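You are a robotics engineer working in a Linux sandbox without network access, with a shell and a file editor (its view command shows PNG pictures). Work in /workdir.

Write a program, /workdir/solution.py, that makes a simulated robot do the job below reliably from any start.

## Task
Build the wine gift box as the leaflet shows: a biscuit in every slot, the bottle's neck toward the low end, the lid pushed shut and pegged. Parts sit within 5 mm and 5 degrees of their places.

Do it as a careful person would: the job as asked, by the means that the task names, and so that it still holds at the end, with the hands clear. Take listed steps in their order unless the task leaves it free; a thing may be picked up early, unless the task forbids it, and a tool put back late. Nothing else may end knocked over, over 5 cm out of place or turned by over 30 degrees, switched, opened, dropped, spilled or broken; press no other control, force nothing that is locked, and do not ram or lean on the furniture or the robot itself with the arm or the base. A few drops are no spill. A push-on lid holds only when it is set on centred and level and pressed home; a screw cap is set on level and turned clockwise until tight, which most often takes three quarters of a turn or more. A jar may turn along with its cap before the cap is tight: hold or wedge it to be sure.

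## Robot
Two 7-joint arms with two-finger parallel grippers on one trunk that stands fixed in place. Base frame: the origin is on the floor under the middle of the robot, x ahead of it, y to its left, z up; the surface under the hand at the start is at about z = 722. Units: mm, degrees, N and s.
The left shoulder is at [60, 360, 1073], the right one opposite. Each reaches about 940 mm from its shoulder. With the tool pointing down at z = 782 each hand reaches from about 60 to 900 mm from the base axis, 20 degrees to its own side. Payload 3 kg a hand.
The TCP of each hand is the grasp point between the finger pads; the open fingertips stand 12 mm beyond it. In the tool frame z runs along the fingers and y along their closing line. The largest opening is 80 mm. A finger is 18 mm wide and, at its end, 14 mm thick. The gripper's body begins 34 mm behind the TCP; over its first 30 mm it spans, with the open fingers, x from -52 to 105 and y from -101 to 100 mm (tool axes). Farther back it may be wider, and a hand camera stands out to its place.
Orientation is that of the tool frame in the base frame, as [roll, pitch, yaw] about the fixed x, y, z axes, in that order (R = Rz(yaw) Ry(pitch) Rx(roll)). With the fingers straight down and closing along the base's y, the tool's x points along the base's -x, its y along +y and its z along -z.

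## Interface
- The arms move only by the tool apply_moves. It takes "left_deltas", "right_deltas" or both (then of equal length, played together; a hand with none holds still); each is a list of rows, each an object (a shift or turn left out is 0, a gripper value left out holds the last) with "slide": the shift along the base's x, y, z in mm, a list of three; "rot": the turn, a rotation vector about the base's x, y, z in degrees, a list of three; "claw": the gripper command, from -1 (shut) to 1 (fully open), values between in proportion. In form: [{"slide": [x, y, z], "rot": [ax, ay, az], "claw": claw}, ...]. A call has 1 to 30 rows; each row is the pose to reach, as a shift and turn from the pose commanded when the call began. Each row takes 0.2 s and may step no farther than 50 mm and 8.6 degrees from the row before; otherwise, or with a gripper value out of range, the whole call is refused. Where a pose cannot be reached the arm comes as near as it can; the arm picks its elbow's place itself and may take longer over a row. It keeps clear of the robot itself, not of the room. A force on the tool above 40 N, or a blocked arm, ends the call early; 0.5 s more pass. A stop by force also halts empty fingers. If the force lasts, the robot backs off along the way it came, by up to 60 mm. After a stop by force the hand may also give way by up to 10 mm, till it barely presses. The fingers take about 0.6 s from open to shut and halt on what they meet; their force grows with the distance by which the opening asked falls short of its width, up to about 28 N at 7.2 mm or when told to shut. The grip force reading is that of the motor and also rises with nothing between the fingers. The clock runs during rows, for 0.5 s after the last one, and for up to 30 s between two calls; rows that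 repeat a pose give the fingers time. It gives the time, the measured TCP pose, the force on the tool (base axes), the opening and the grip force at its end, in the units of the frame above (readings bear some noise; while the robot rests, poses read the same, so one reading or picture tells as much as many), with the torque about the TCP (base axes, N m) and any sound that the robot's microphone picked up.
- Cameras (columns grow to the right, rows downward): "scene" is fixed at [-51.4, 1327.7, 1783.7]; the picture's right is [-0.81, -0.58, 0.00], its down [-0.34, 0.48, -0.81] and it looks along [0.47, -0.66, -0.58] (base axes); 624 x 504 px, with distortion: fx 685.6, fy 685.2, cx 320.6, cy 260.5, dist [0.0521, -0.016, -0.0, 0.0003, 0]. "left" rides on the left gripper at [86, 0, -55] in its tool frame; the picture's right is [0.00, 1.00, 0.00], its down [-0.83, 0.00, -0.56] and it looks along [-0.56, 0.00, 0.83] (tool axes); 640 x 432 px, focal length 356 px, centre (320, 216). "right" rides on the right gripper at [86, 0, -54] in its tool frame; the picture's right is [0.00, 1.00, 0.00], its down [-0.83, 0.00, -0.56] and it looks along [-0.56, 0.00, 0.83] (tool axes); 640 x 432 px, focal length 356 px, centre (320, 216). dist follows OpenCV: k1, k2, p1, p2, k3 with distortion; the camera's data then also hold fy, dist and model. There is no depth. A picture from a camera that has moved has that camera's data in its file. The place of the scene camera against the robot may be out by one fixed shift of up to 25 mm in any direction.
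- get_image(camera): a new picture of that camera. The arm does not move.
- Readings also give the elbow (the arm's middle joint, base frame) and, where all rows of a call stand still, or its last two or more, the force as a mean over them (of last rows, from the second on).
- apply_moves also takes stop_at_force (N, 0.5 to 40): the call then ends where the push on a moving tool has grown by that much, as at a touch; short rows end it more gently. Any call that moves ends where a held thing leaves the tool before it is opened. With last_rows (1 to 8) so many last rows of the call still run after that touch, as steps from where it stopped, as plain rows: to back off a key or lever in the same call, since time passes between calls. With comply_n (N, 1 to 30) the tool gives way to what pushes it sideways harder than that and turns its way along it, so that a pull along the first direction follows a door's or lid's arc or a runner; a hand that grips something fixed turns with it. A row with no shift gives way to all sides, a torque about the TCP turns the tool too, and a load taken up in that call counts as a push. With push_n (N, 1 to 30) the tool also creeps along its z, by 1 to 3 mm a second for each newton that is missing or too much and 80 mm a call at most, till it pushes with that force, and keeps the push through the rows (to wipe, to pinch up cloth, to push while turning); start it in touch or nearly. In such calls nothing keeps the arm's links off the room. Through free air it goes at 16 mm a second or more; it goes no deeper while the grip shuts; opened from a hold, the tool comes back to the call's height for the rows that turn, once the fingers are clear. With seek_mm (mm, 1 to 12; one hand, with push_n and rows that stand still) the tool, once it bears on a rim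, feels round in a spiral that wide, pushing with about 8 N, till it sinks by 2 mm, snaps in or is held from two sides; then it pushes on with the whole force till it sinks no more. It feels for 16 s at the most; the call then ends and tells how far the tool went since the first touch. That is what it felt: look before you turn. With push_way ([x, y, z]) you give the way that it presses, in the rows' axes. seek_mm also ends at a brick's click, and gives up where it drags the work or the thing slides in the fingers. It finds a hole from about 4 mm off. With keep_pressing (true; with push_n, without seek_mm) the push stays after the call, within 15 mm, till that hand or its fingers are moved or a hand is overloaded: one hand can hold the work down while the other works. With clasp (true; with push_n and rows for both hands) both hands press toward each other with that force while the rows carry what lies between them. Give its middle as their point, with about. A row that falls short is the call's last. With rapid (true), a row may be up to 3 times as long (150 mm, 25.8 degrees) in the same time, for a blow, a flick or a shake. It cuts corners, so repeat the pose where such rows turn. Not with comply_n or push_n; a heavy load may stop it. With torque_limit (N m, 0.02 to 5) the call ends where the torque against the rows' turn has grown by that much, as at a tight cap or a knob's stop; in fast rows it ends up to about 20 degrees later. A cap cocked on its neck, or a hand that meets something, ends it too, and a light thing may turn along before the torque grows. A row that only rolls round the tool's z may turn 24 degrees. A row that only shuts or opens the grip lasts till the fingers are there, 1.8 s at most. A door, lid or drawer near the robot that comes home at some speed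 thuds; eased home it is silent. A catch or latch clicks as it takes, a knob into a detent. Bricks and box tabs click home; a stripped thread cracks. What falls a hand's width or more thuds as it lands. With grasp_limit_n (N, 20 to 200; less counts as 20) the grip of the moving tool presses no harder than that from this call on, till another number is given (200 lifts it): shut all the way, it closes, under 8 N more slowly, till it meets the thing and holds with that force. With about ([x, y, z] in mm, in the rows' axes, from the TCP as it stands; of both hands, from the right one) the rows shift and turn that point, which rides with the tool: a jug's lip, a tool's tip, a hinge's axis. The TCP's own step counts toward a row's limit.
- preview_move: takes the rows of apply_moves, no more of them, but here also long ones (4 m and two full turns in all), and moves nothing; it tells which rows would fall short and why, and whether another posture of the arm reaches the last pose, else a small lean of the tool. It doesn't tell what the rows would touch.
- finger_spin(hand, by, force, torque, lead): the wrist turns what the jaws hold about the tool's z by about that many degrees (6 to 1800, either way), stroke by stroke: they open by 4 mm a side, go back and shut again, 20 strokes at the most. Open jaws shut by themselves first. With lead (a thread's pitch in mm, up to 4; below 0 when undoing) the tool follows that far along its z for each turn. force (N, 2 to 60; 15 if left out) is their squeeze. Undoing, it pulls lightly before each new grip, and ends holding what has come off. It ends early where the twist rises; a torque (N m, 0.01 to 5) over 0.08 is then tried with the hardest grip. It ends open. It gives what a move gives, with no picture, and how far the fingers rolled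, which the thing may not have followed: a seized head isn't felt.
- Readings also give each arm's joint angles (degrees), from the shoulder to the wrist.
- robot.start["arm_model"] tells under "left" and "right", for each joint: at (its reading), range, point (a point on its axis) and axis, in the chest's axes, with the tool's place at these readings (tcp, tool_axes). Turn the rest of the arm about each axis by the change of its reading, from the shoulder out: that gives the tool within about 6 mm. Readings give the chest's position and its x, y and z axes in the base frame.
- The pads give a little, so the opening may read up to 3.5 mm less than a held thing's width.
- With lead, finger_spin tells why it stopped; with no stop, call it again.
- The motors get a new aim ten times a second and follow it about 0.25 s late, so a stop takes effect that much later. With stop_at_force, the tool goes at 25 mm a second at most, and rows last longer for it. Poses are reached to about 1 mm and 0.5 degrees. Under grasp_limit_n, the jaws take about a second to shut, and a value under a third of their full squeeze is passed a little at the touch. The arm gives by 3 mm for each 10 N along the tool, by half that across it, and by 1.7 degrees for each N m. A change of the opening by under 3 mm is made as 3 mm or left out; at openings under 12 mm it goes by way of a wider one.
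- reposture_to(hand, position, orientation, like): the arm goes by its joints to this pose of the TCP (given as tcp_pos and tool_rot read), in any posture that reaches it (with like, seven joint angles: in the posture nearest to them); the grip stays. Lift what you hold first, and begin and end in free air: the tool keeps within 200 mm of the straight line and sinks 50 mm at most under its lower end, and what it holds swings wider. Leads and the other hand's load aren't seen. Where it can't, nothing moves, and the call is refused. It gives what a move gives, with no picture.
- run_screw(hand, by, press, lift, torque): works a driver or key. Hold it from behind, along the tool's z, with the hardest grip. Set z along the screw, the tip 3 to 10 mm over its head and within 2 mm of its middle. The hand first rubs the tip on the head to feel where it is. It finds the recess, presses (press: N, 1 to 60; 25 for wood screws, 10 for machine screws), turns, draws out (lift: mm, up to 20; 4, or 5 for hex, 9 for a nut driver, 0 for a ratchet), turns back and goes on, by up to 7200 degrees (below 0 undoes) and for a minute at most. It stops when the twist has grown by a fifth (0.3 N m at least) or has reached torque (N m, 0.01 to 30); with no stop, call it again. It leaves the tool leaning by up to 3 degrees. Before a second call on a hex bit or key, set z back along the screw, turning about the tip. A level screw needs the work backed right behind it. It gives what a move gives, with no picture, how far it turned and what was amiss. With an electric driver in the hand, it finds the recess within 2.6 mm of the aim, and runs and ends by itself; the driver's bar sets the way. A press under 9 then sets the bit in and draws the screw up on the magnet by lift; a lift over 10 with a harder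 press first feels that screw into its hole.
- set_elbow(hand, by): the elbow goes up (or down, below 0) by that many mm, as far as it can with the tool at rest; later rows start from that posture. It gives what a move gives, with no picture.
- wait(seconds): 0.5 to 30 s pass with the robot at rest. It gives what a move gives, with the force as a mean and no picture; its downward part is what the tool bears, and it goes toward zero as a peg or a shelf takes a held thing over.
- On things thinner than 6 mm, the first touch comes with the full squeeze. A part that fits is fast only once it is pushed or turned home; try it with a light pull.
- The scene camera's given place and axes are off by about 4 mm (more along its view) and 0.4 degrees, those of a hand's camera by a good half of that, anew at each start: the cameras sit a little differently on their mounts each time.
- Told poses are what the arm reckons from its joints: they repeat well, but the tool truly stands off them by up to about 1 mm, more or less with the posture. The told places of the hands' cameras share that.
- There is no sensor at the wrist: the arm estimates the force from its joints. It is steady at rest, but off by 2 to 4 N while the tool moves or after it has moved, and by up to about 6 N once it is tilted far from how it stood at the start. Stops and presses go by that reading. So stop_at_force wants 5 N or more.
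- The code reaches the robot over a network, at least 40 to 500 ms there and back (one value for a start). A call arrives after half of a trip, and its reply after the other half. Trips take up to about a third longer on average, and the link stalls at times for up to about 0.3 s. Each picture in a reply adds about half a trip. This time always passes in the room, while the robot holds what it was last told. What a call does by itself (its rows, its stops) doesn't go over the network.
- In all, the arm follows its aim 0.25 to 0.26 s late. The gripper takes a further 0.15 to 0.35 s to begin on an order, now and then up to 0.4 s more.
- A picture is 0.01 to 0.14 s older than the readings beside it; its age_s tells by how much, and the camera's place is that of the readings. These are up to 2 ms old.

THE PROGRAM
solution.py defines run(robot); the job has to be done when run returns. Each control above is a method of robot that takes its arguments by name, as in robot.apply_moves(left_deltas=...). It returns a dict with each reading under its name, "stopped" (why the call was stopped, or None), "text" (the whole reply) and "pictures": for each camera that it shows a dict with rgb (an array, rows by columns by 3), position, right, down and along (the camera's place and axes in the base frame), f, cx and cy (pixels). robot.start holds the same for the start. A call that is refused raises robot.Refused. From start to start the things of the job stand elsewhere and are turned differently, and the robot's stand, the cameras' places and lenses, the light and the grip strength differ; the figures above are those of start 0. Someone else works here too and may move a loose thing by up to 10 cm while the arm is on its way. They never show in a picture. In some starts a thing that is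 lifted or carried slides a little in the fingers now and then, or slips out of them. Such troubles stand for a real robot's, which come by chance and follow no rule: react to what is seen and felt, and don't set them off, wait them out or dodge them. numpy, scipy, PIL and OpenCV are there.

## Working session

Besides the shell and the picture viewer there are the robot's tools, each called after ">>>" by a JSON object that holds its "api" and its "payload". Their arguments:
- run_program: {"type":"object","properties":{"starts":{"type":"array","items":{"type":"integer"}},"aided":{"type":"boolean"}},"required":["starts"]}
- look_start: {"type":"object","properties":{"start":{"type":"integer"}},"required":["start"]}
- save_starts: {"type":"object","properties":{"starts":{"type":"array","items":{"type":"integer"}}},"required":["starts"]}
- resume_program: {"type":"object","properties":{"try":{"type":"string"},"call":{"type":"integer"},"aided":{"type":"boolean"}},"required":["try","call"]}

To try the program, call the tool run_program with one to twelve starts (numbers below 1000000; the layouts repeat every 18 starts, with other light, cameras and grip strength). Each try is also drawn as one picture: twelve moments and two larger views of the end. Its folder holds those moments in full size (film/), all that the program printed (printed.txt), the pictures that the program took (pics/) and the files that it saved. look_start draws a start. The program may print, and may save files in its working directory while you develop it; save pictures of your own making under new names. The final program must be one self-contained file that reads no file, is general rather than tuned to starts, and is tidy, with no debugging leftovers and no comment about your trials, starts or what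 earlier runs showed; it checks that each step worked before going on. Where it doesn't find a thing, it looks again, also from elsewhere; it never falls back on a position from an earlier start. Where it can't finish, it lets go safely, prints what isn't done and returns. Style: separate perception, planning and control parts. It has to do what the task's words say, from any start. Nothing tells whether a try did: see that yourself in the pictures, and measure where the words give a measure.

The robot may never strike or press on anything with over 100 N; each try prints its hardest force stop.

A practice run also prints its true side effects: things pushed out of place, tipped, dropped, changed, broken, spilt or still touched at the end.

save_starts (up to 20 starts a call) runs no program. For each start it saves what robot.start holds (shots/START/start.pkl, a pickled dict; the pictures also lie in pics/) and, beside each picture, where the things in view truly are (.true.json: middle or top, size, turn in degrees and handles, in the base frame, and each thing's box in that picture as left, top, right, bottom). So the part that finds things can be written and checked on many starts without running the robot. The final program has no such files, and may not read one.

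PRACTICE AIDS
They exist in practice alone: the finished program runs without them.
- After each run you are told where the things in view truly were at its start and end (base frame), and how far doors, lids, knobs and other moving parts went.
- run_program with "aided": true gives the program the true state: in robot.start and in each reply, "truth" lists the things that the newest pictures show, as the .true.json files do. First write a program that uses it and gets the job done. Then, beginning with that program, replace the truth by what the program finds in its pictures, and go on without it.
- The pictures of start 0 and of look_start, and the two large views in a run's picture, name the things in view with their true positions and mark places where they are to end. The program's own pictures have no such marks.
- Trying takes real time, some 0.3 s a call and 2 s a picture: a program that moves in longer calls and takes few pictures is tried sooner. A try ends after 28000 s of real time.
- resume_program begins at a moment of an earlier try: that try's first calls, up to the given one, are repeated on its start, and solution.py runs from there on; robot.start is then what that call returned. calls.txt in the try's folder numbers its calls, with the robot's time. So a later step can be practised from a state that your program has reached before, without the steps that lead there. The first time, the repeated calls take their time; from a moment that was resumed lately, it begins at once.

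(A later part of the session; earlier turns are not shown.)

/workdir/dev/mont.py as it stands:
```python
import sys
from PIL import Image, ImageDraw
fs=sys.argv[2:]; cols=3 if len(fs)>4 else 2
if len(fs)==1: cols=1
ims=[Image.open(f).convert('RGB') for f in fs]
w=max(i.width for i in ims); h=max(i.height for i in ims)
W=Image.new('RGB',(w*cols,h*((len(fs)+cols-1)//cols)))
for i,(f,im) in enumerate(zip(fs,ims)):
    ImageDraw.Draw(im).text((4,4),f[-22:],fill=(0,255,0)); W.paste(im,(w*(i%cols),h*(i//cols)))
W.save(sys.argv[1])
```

View /tmp/a.png

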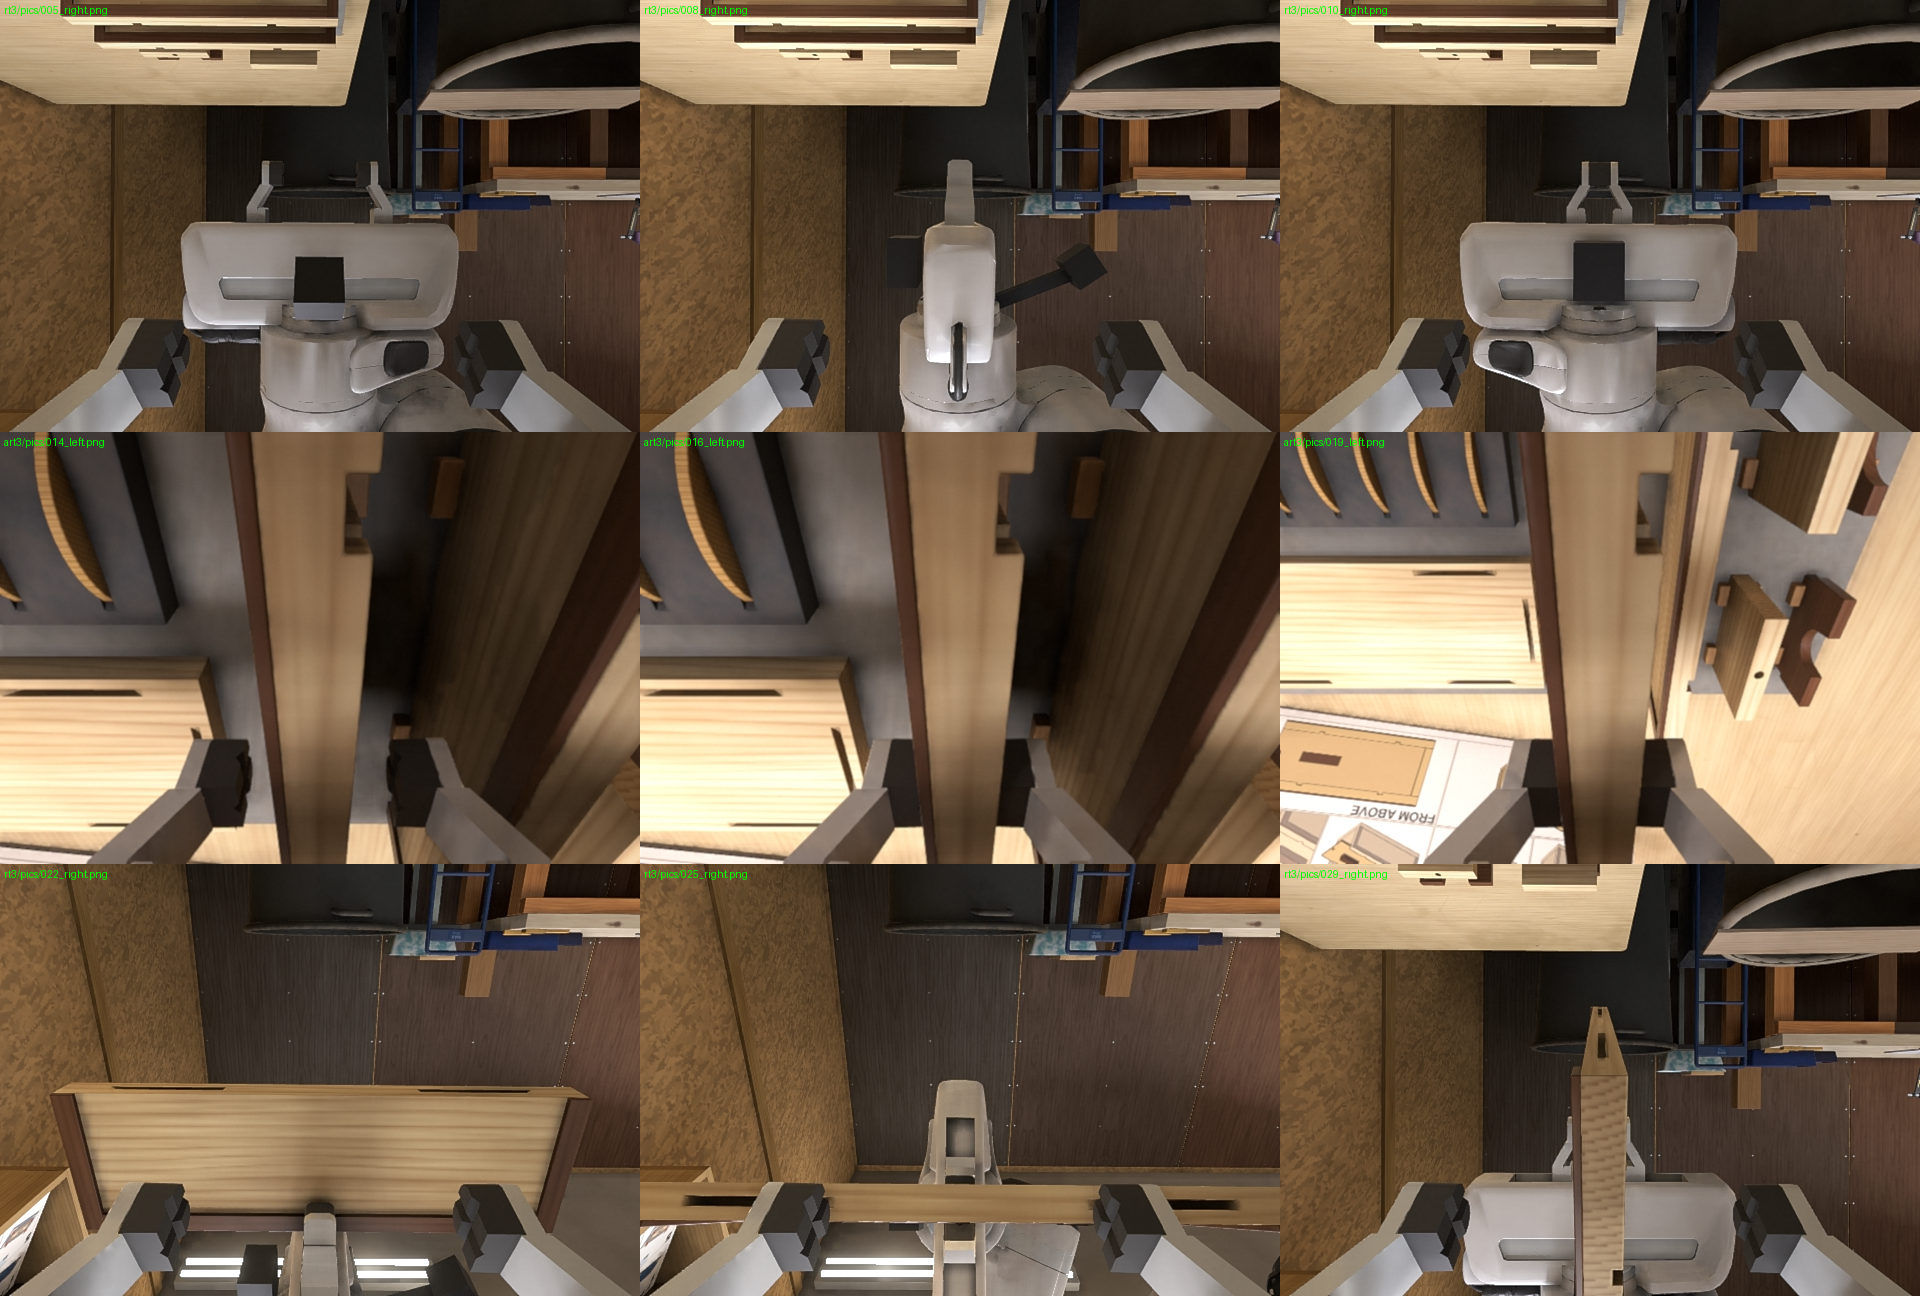

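```bash
cd /workdir
python3 - <<'EOF'
import pickle,numpy as np,cv2
from scipy.spatial.transform import Rotation as Rot
np.set_printoptions(suppress=True,precision=2,linewidth=200)
tiles=[]
for i in range(18):
    s=pickle.load(open(f'shots/{i}/start.pkl','rb'))
    out=[]
    for h in ['left','right']:
        p=s['pictures'][h]; R=Rot.from_euler('xyz',s[h+'_tool_rot'],degrees=True).as_matrix()
        t=R.T@(p['position']-s[h+'_tcp_pos']); C=R.T@np.array([p['right'],p['down'],p['along']]).T
        a=np.radians(34.2); C0=np.array([[0,1,0],[-np.cos(a),0,-np.sin(a)],[-np.sin(a),0,np.cos(a)]]).T
        out+= [t,Rot.from_matrix(C0.T@C).as_rotvec(degrees=True),s[h+'_finger_gap']]
    print(i,*out)
    im=s['pictures']['left']['rgb']
    tiles.append(cv2.resize(np.hstack([im[295:405,100:200],im[295:405,440:540]]),None,fx=2.3,fy=2.3,interpolation=cv2.INTER_CUBIC))
W=np.vstack([np.hstack(tiles[k:k+4]) for k in range(0,16,4)])
cv2.imwrite('/tmp/a.png',W[...,::-1])
EOF
```

```text
0 [ 86.8  -0.5 -54.7] [0.16 0.04 0.01] 80.2 [ 85.    0.1 -54.5] [0.11 0.04 0.02] 80.2
1 [ 85.8   -1.25 -54.8 ] [0.05 0.01 0.07] 79.9 [ 85.41   0.6  -54.45] [0.08 0.04 0.05] 79.9
2 [ 86.    1.3 -54.6] [-0.06  0.04 -0.02] 80.0 [ 86.    -0.6  -54.45] [-0.07  0.12  0.  ] 80.0
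3 [ 84.9  -0.7 -54.1] [ 0.03  0.01 -0.03] 80.0 [ 86.11   0.44 -54.65] [ 0.03  0.   -0.07] 80.0
4 [ 84.3    0.25 -54.7 ] [-0.03 -0.03 -0.09] 80.0 [ 86.3  -0.1 -54.7] [ 0.02 -0.01 -0.05] 80.0
5 [ 84.4   -0.25 -54.6 ] [-0.09  0.03  0.11] 80.0 [ 86.    0.3 -54.6] [-0.1   0.02  0.02] 80.0
6 [ 85.2   -1.15 -54.8 ] [-0.05 -0.04 -0.02] 79.9 [ 85.9   0.8 -54.7] [-0.09 -0.08  0.01] 79.9
7 [ 84.9    1.35 -54.8 ] [-0.15  0.05  0.02] 80.0 [ 86.   -0.6 -54.5] [-0.13  0.02  0.  ] 80.0
8 [ 84.5   -0.55 -54.8 ] [-0.04 -0.12  0.02] 79.9 [ 85.9    0.35 -54.7 ] [-0.06 -0.11 -0.01] 79.9
9 [ 85.1  -0.7 -54.7] [ 0.02  0.09 -0.07] 80.0 [ 85.8    0.34 -54.5 ] [-0.01  0.04 -0.  ] 80.0
10 [ 85.4   1.2 -55. ] [ 0.    0.06 -0.09] 80.1 [ 85.9  -0.3 -54.5] [-0.03  0.05 -0.06] 80.1
11 [ 86.3   1.  -54.9] [ 0.04 -0.04 -0.03] 79.9 [ 85.2   -0.4  -54.85] [-0.06 -0.    0.01] 79.9
12 [ 86.8  -0.7 -54.6] [-0.04  0.02  0.05] 79.9 [ 85.1   0.  -54.7] [-0.08 -0.01  0.03] 79.9
13 [ 87.1  -0.7 -54.8] [-0.01  0.01  0.05] 80.1 [ 85.     0.05 -54.6 ] [ 0.   -0.01  0.03] 80.1
14 [ 86.7   0.8 -54.6] [-0.07  0.05 -0.01] 80.0 [ 85.3  -0.6 -54.7] [-0.04  0.03  0.03] 80.0
15 [ 86.51  -0.75 -54.65] [ 0.01 -0.13  0.06] 80.1 [ 85.    0.3 -54.9] [ 0.02 -0.06 -0.  ] 80.1
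16 [ 84.5   1.  -55. ] [-0.08  0.09 -0.  ] 80.0 [ 86.4  -0.3 -54.8] [-0.13  0.07 -0.  ] 80.0
17 [ 86.5   -0.04 -53.8 ] [-0.02 -0.06 -0.02] 80.2 [ 85.   -0.  -54.9] [ 0.01 -0.08 -0.08] 80.2
```

View /tmp/a.png

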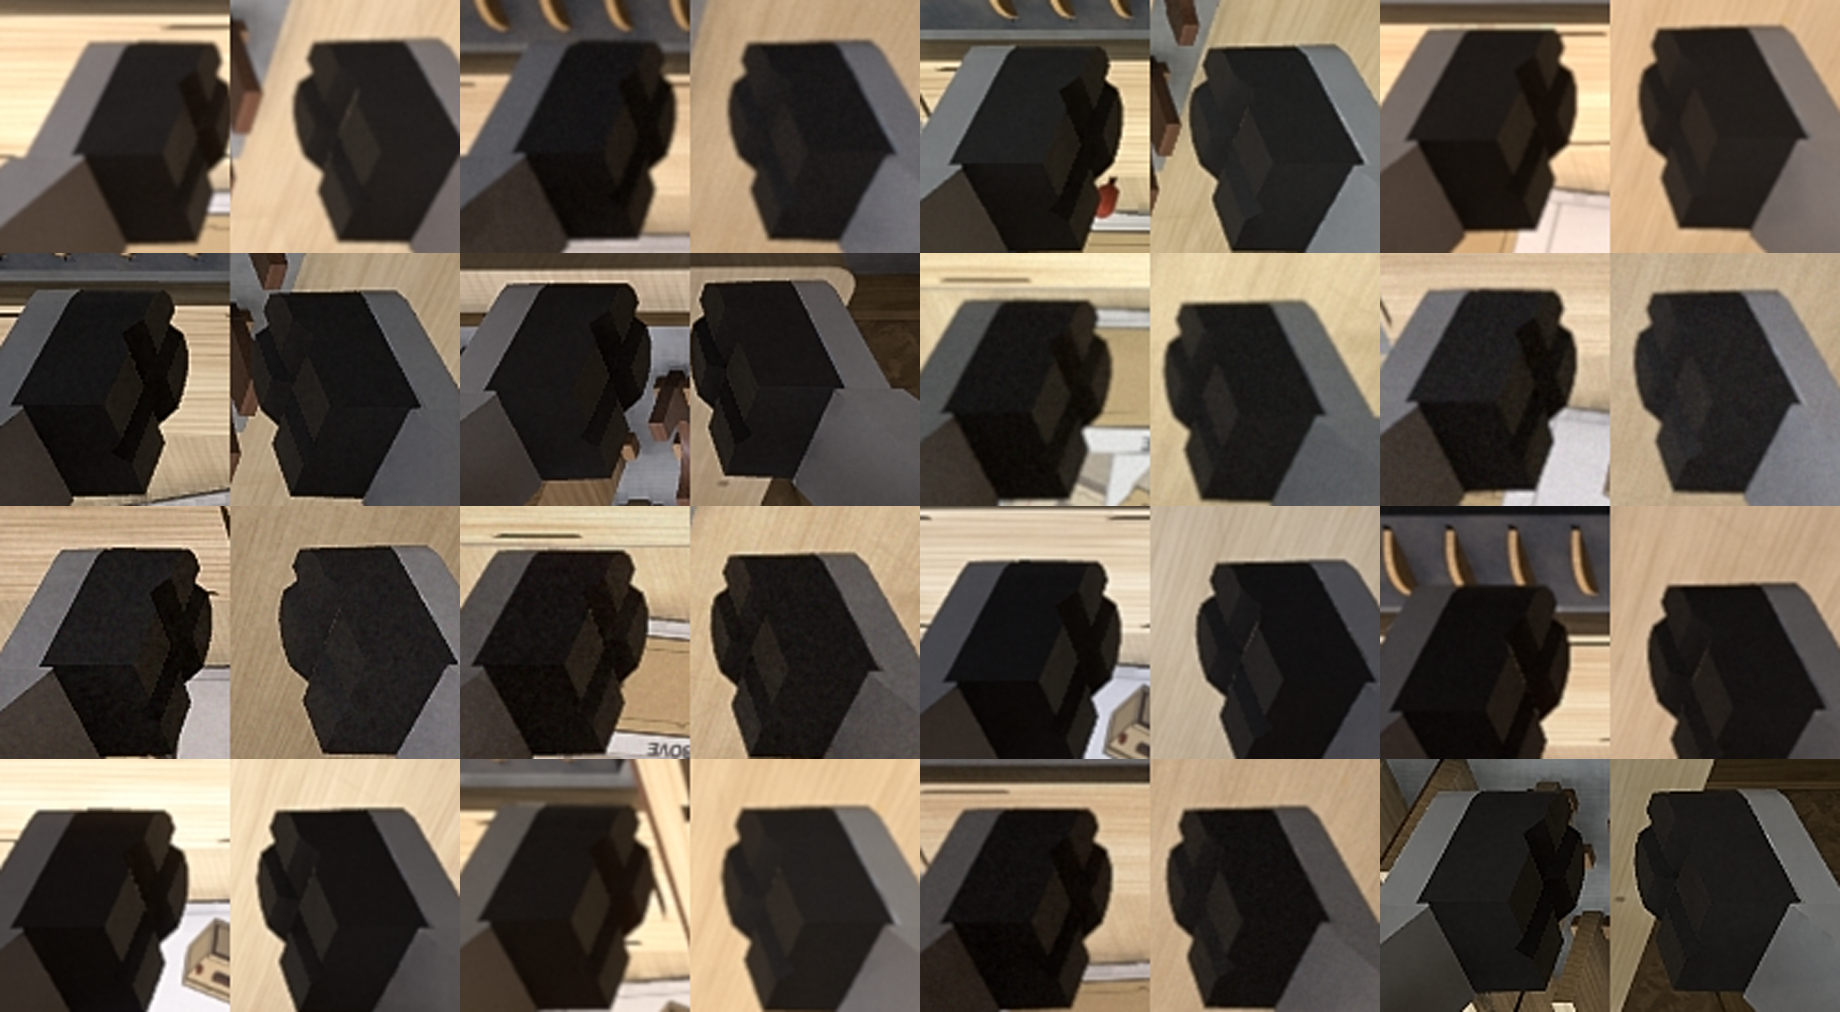

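```bash
cd /workdir; cat > dev/meas.py <<'EOF'
import numpy as np, pickle, cv2
from scipy.spatial.transform import Rotation as Rot
from scipy.optimize import least_squares
from scipy.ndimage import map_coordinates, gaussian_filter1d
np.set_printoptions(suppress=True,precision=2,linewidth=200)
class Cam:
    def __init__(s,p,d=np.zeros(6)):
        s.p=p; R=np.array([p['right'],p['down'],p['along']]).T; R=Rot.from_matrix(R).as_matrix()
        s.c=np.array(p['position'])+R@d[:3]; s.R=R@Rot.from_rotvec(d[3:6],degrees=True).as_matrix(); s.f=p['f']*(1+(d[6] if len(d)>6 else 0)/100); s.pp=np.array([p['cx']-.5,p['cy']-.5])
    def proj(s,X):
        q=(np.asarray(X,float)-s.c)@s.R; return q[...,:2]/np.maximum(q[...,2:],1)*s.f+s.pp
    def back(s,uv,axis,val):
        d=s.R@np.r_[(np.array(uv)-s.pp)/s.f,1]; return s.c+d*(val-s.c[axis])/d[axis]
    def rect(s,o,a,b,na,nb,sc):
        "ortho picture: o + a*i/sc + b*j/sc"
        i,j=np.meshgrid(np.arange(int(na*sc)),np.arange(int(nb*sc)))
        X=np.array(o)+i[...,None]/sc*np.array(a)+j[...,None]/sc*np.array(b)
        uv=s.proj(X).astype(np.float32); return cv2.remap(s.p['rgb'],uv[...,0],uv[...,1],cv2.INTER_CUBIC)
def grid(im,o,sc,step=10,sa=1,sb=1):
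    im=im.copy(); h,w=im.shape[:2]
    for ax,(n,o0,sg) in enumerate([(w,o[0],sa),(h,o[1],sb)]):
        for v in range(int(o0)-400,int(o0)+400):
            k=int(round((v-o0)*sg*sc))
            if 0<=k<n:
                L=14 if v%step==0 else 8 if v%5==0 else 4
                if ax==0: cv2.line(im,(k,0),(k,L),(0,255,0),1)
                else: cv2.line(im,(0,k),(L,k),(0,255,0),1)
                if v%step==0:
                    cv2.putText(im,str(v),(k-12,26) if ax==0 else (16,k+4),0,0.4,(0,255,255),1)
    for v in range(int(o[0])-400,int(o[0])+400):
        for u in range(int(o[1])-400,int(o[1])+400):
            if v%step==0 and u%step==0:
                cv2.circle(im,(int(round((v-o[0])*sa*sc)),int(round((u-o[1])*sb*sc))),1,(0,255,0),-1)
    return im
def find(cam,P0,P1,rng,n=None):
    a,b=cam.proj(P0),cam.proj(P1); n=int(np.clip(np.linalg.norm(np.array(P1)-P0)/5,3,40))
    t=(np.arange(n)+.5)/n; X=np.array(P0)+t[:,None]*(np.array(P1)-P0)
    uv=cam.proj(X); d=cam.proj(X+(np.array(P1)-P0)*1e-3)-uv; d/=np.linalg.norm(d,axis=1)[:,None]+1e-9; nr=np.c_[-d[:,1],d[:,0]]
    ok=(uv[:,0]>10)&(uv[:,0]<630)&(uv[:,1]>10)&(uv[:,1]<422)&~((uv[:,1]>295)&(np.abs(uv[:,0]-320)>120))&(((X-cam.c)@cam.R)[:,2]>20)
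    X,uv,d,nr=X[ok],uv[ok],d[ok],nr[ok]
    if not len(X): return X,uv,nr
    s=np.arange(-rng,rng+.01,.25); im=cam.p['rgb'].astype(np.float32)
    P=uv[:,None,None]+s[None,:,None,None]*nr[:,None,None]+np.arange(-3,4)[None,None,:,None]*d[:,None,None]
    pr=np.stack([map_coordinates(im[...,c],[P[...,1],P[...,0]],order=1,mode='nearest').mean(2) for c in range(3)],-1)
    g=np.linalg.norm(gaussian_filter1d(pr,3,axis=1,order=1),axis=2)*4
    k=g.argmax(1); ok=(k>1)&(k<len(s)-2)&(g.max(1)>6)
    return X[ok],(uv+s[k][:,None]*nr)[ok],nr[ok]
def rectedges(x0,x1,y0,y1,z):
    c=[[x0,y0,z],[x1,y0,z],[x1,y1,z],[x0,y1,z]]; return [(c[i],c[(i+1)%4]) for i in range(4)]
def calib(pics,edges,nf=6):
    d=np.zeros(nf)
    for rng in (8,5,3,2):
        M=[(p,)+find(Cam(p,d),a,b,rng) for p in pics for a,b in edges]; M=[m for m in M if len(m[1])]
        def res(d):
            C={id(p):Cam(p,d) for p in pics}
            return np.concatenate([((C[id(p)].proj(X)-uv)*n).sum(1) for p,X,uv,n in M])
        d=least_squares(res,d,loss='cauchy',f_scale=0.5).x; r=res(d)
    print('calib',d,np.median(np.abs(r)),len(r)); return d
EOF
cat > /tmp/t.py <<'EOF'
import sys; sys.path.insert(0,'dev')
from meas import *
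S=pickle.load(open('runs/003_start3/shots.pkl','rb'))
pics=[s['pictures']['left'] for s in S if 'left' in s['pictures']]
E=rectedges(739,861,47,333,752)
use=[pics[i] for i in (0,1,2,3,4,5,6,7,8,9,16)]
d=calib(use,E); calib(use,E,7)
for p in use: calib([p],E) if 0 else None
pickle.dump(d,open('/tmp/d3.pkl','wb'))
im=Cam(pics[4],d).rect([630,30,752],[0,1,0],[1,0,0],320,250,5)
cv2.imwrite('/tmp/a.png',grid(im,(30,630),5)[...,::-1])
S=pickle.load(open('runs/005_start3/shots.pkl','rb'))
for s in S:
    h='left' if 'left' in s['pictures'] else 'right'; p=s['pictures'][h]; s=s['read']
    R=Rot.from_euler('xyz',s[h+'_tool_rot'],degrees=True).as_matrix()
    if h=='left' or 1: print(h,R.T@(p['position']-s[h+'_tcp_pos']),p['age_s'])
EOF
python3 /tmp/t.py
```

```text
calib [ 1.05  3.   -1.36  0.08  0.07  0.11] 0.24850668356349503 736
calib [ 1.08  3.01 -1.59  0.08  0.07  0.11  0.08] 0.2482023139716415 736
right [ 86.     0.44 -53.67] 0.039
right [ 85.78   0.54 -53.7 ] 0.051
right [ 85.78   0.54 -53.7 ] 0.029
left [ 85.31  -0.69 -54.2 ] 0.043
left [ 85.11  -0.69 -54.1 ] 0.037
left [ 84.8   -0.29 -54.75] 0.053
right [ 85.62   0.08 -54.25] 0.05
right [ 85.41   0.18 -54.62] 0.024
right [ 85.29   0.3  -54.45] 0.053
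left [ 85.41  -0.8  -54.45] 0.034
left [ 85.    -0.7  -55.15] 0.037
left [ 87.1   -1.14 -54.04] 0.031
left [ 87.19  -1.49 -53.94] 0.033
left [ 87.4   -1.69 -54.44] 0.042
```

View /tmp/a.png

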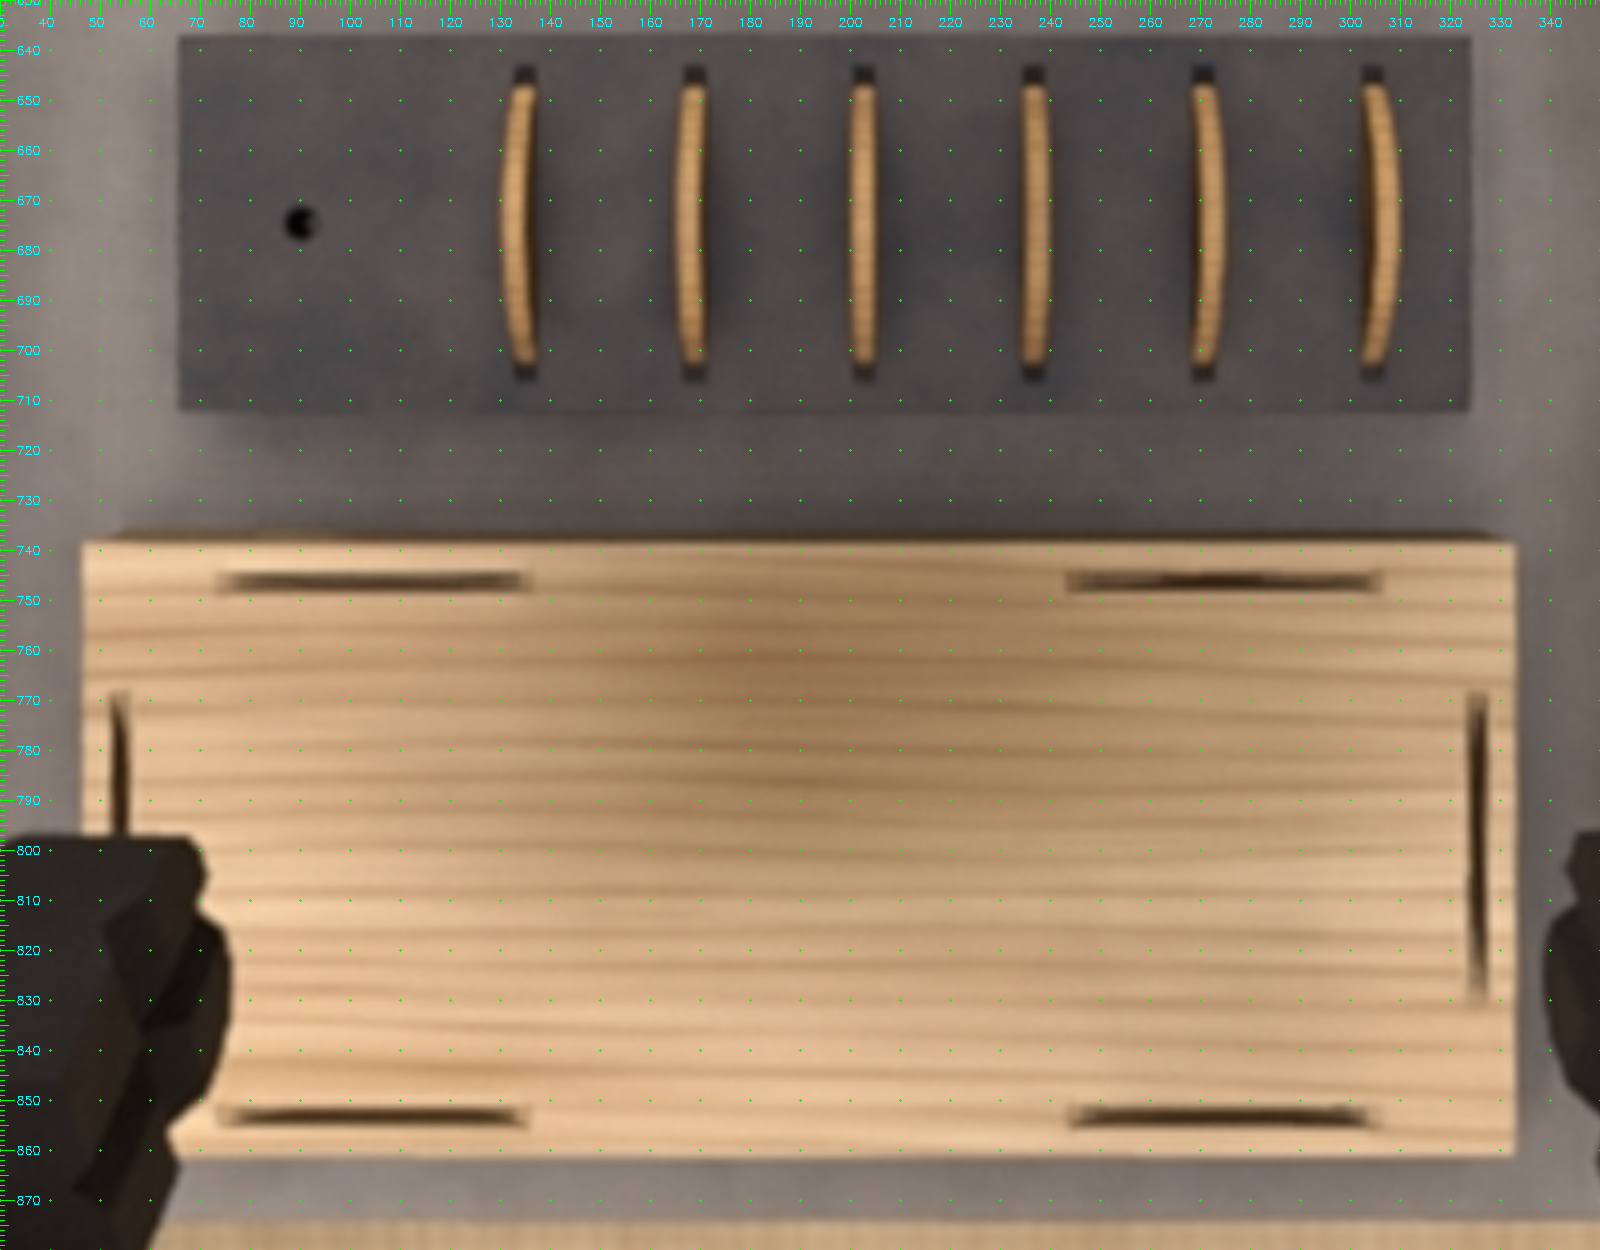

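```bash
cd /workdir; cat > /tmp/t.py <<'EOF'
import sys; sys.path.insert(0,'dev')
from meas import *
S=pickle.load(open('runs/003_start3/shots.pkl','rb'))
pics=[s['pictures']['left'] for s in S if 'left' in s['pictures']]
d=pickle.load(open('/tmp/d3.pkl','rb'))
a=grid(Cam(pics[15],d).rect([590,559.5,795],[1,0,0],[0,0,-1],120,70,7),(590,795),7,sb=-1)
b=grid(Cam(pics[14],d).rect([740,559.5,795],[1,0,0],[0,0,-1],120,70,7),(740,795),7,sb=-1)
c=grid(Cam(pics[16],d).rect([570,375,830],[1,0,0],[0,0,-1],310,105,5),(570,830),5,sb=-1)
e=grid(Cam(pics[13],d).rect([570,446.5,830],[1,0,0],[0,0,-1],310,60,5),(570,830),5,sb=-1)
pad=lambda im: np.pad(im,((0,0),(0,1680-im.shape[1]),(0,0)))
cv2.imwrite('/tmp/a.png',np.vstack([np.hstack([a,b]),pad(c),pad(e)])[...,::-1])
EOF
python3 /tmp/t.py
```

```text
(no output)
```

View /tmp/a.png

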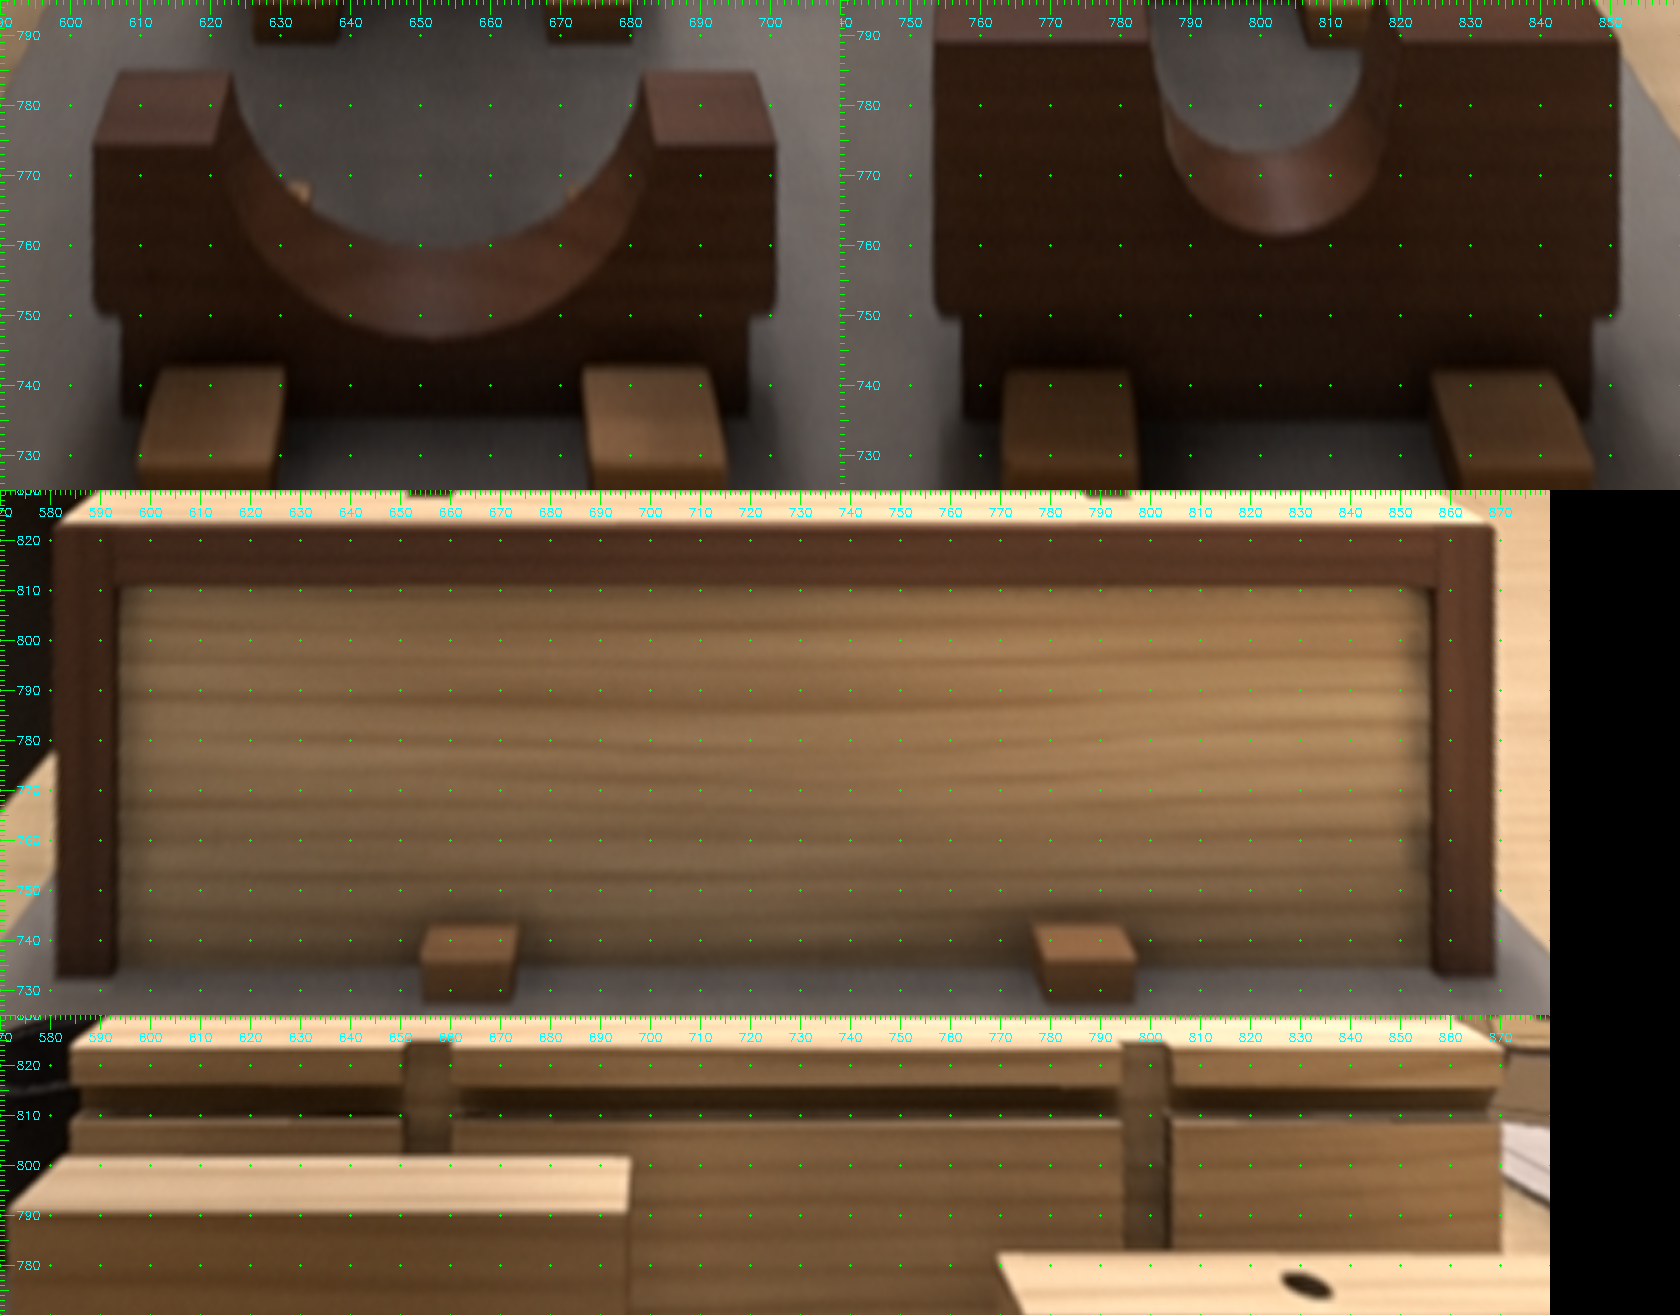

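```bash
cd /workdir
cat > dev/ik.py <<'EOF'
import numpy as np, pickle
from scipy.spatial.transform import Rotation as Rot
np.set_printoptions(suppress=True,precision=1,linewidth=200)
def rv(v): return Rot.from_rotvec(np.asarray(v,float), degrees=True).as_matrix()
def stretch(hand,p,R):
    sh=np.array([60,360 if hand=='left' else -360,1073.]); v=sh-p; u=-R[:,2]; a=v@u
    d=np.hypot(a-207,np.sqrt(v@v-a*a)-88); c=(d*d-326.6**2-392.7**2)/(2*326.6*392.7)
    return round(d,1), round(26.8+np.degrees(np.arccos(c)),1) if c<1 else None
def tool(yaw=0,tilt=0): return rv([0,0,yaw])@rv([0,tilt,0])@np.diag([-1.,1,-1])
EOF
cat > /tmp/t.py <<'EOF'
import sys; sys.path.insert(0,'dev')
from meas import *
from ik import *
S=pickle.load(open('runs/003_start3/shots.pkl','rb'))
pics=[s['pictures']['left'] for s in S if 'left' in s['pictures']]
d=pickle.load(open('/tmp/d3.pkl','rb'))
def tri(obs):
    A=np.zeros((3,3));b=np.zeros(3)
    for i,uv in obs:
        c=Cam(pics[i],d); r=c.R@np.r_[(np.array(uv)-c.pp)/c.f,1]; r/=np.linalg.norm(r); M=np.eye(3)-np.outer(r,r); A+=M; b+=M@c.c
    return np.linalg.solve(A,b)
print('low right',tri([(1,(139,95)),(2,(239,95)),(3,(43,95))]))
print('low left',tri([(1,(506,151)),(2,(588,151)),(3,(427,151))]))
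print('top right',tri([(2,(207,395)),(3,(5,395))]))
print('top left',tri([(1,(487,399)),(3,(404,399))]))
for cy in (190,215):
  for t in (0,15,20,25,30): print(cy,t,stretch('left',np.array([829.5,cy-85,765]),tool(90,t)))
for y in (-130,-60,-30,0,30):
  print(y,[stretch('right',np.array([776,y,845]),tool(90,-t)) for t in (0,15,30)],[stretch('left',np.array([776,y,845]),tool(90,t)) for t in (0,15,30)])
a=grid(Cam(pics[7],d).rect([635,60,750],[0,1,0],[1,0,0],100,85,8),(60,635),8)
R=[s['pictures']['right'] for s in S if 'right' in s['pictures']]
dr=calib(R[1:],rectedges(590,860,-194.5,-95.5,754))
b=grid(Cam(R[1],dr).rect([720,-200,754],[0,1,0],[1,0,0],110,150,5),(-200,720),5)
c=grid(Cam(R[1],dr).rect([720,-170,770],[0,1,0],[1,0,0],50,150,5),(-170,720),5)
e=grid(Cam(pics[4],d).rect([590,-60,769],[0,1,0],[1,0,0],80,270,4),(-60,590),4)
pad=lambda im: np.pad(im,((0,1080-im.shape[0]),(0,0),(0,0)))
cv2.imwrite('/tmp/a.png',np.hstack([pad(a),pad(b),pad(c),e])[...,::-1])
EOF
python3 /tmp/t.py
```

```text
low right [907.6  21.5 727.3]
low left [993.3 431.4 726.5]
top right [1054.4   -9.5  987.5]
top left [1133.5  400.9  987.2]
190 0 (np.float64(729.7), None)
190 15 (np.float64(716.6), np.float64(36.7))
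190 20 (np.float64(713.6), np.float64(41.3))
190 25 (np.float64(711.2), np.float64(44.1))
190 30 (np.float64(709.5), np.float64(45.8))
215 0 (np.float64(722.2), None)
215 15 (np.float64(710.6), np.float64(44.7))
215 20 (np.float64(708.0), np.float64(47.2))
215 25 (np.float64(706.1), np.float64(48.9))
215 30 (np.float64(704.8), np.float64(49.9))
-130 [(np.float64(664.4), np.float64(72.1)), (np.float64(650.4), np.float64(77.6)), (np.float64(641.8), np.float64(80.7))] [(np.float64(779.9), None), (np.float64(752.4), None), (np.float64(731.3), None)]
-60 [(np.float64(688.6), np.float64(60.5)), (np.float64(670.5), np.float64(69.5)), (np.float64(657.9), np.float64(74.7))] [(np.float64(742.4), None), (np.float64(717.9), np.float64(33.9)), (np.float64(699.6), np.float64(53.8))]
-30 [(np.float64(700.7), np.float64(53.0)), (np.float64(680.8), np.float64(64.6)), (np.float64(666.7), np.float64(71.1))] [(np.float64(727.6), None), (np.float64(704.6), np.float64(50.1)), (np.float64(687.6), np.float64(61.1))]
0 [(np.float64(713.7), np.float64(41.1)), (np.float64(692.2), np.float64(58.5)), (np.float64(676.6), np.float64(66.6))] [(np.float64(713.7), np.float64(41.1)), (np.float64(692.2), np.float64(58.5)), (np.float64(676.6), np.float64(66.6))]
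30 [(np.float64(727.6), None), (np.float64(704.6), np.float64(50.1)), (np.float64(687.6), np.float64(61.1))] [(np.float64(700.7), np.float64(53.0)), (np.float64(680.8), np.float64(64.6)), (np.float64(666.7), np.float64(71.1))]
calib [-2.1 -2.  -2.6 -0.   0.1 -0.4] 0.017390426627719127 69
```

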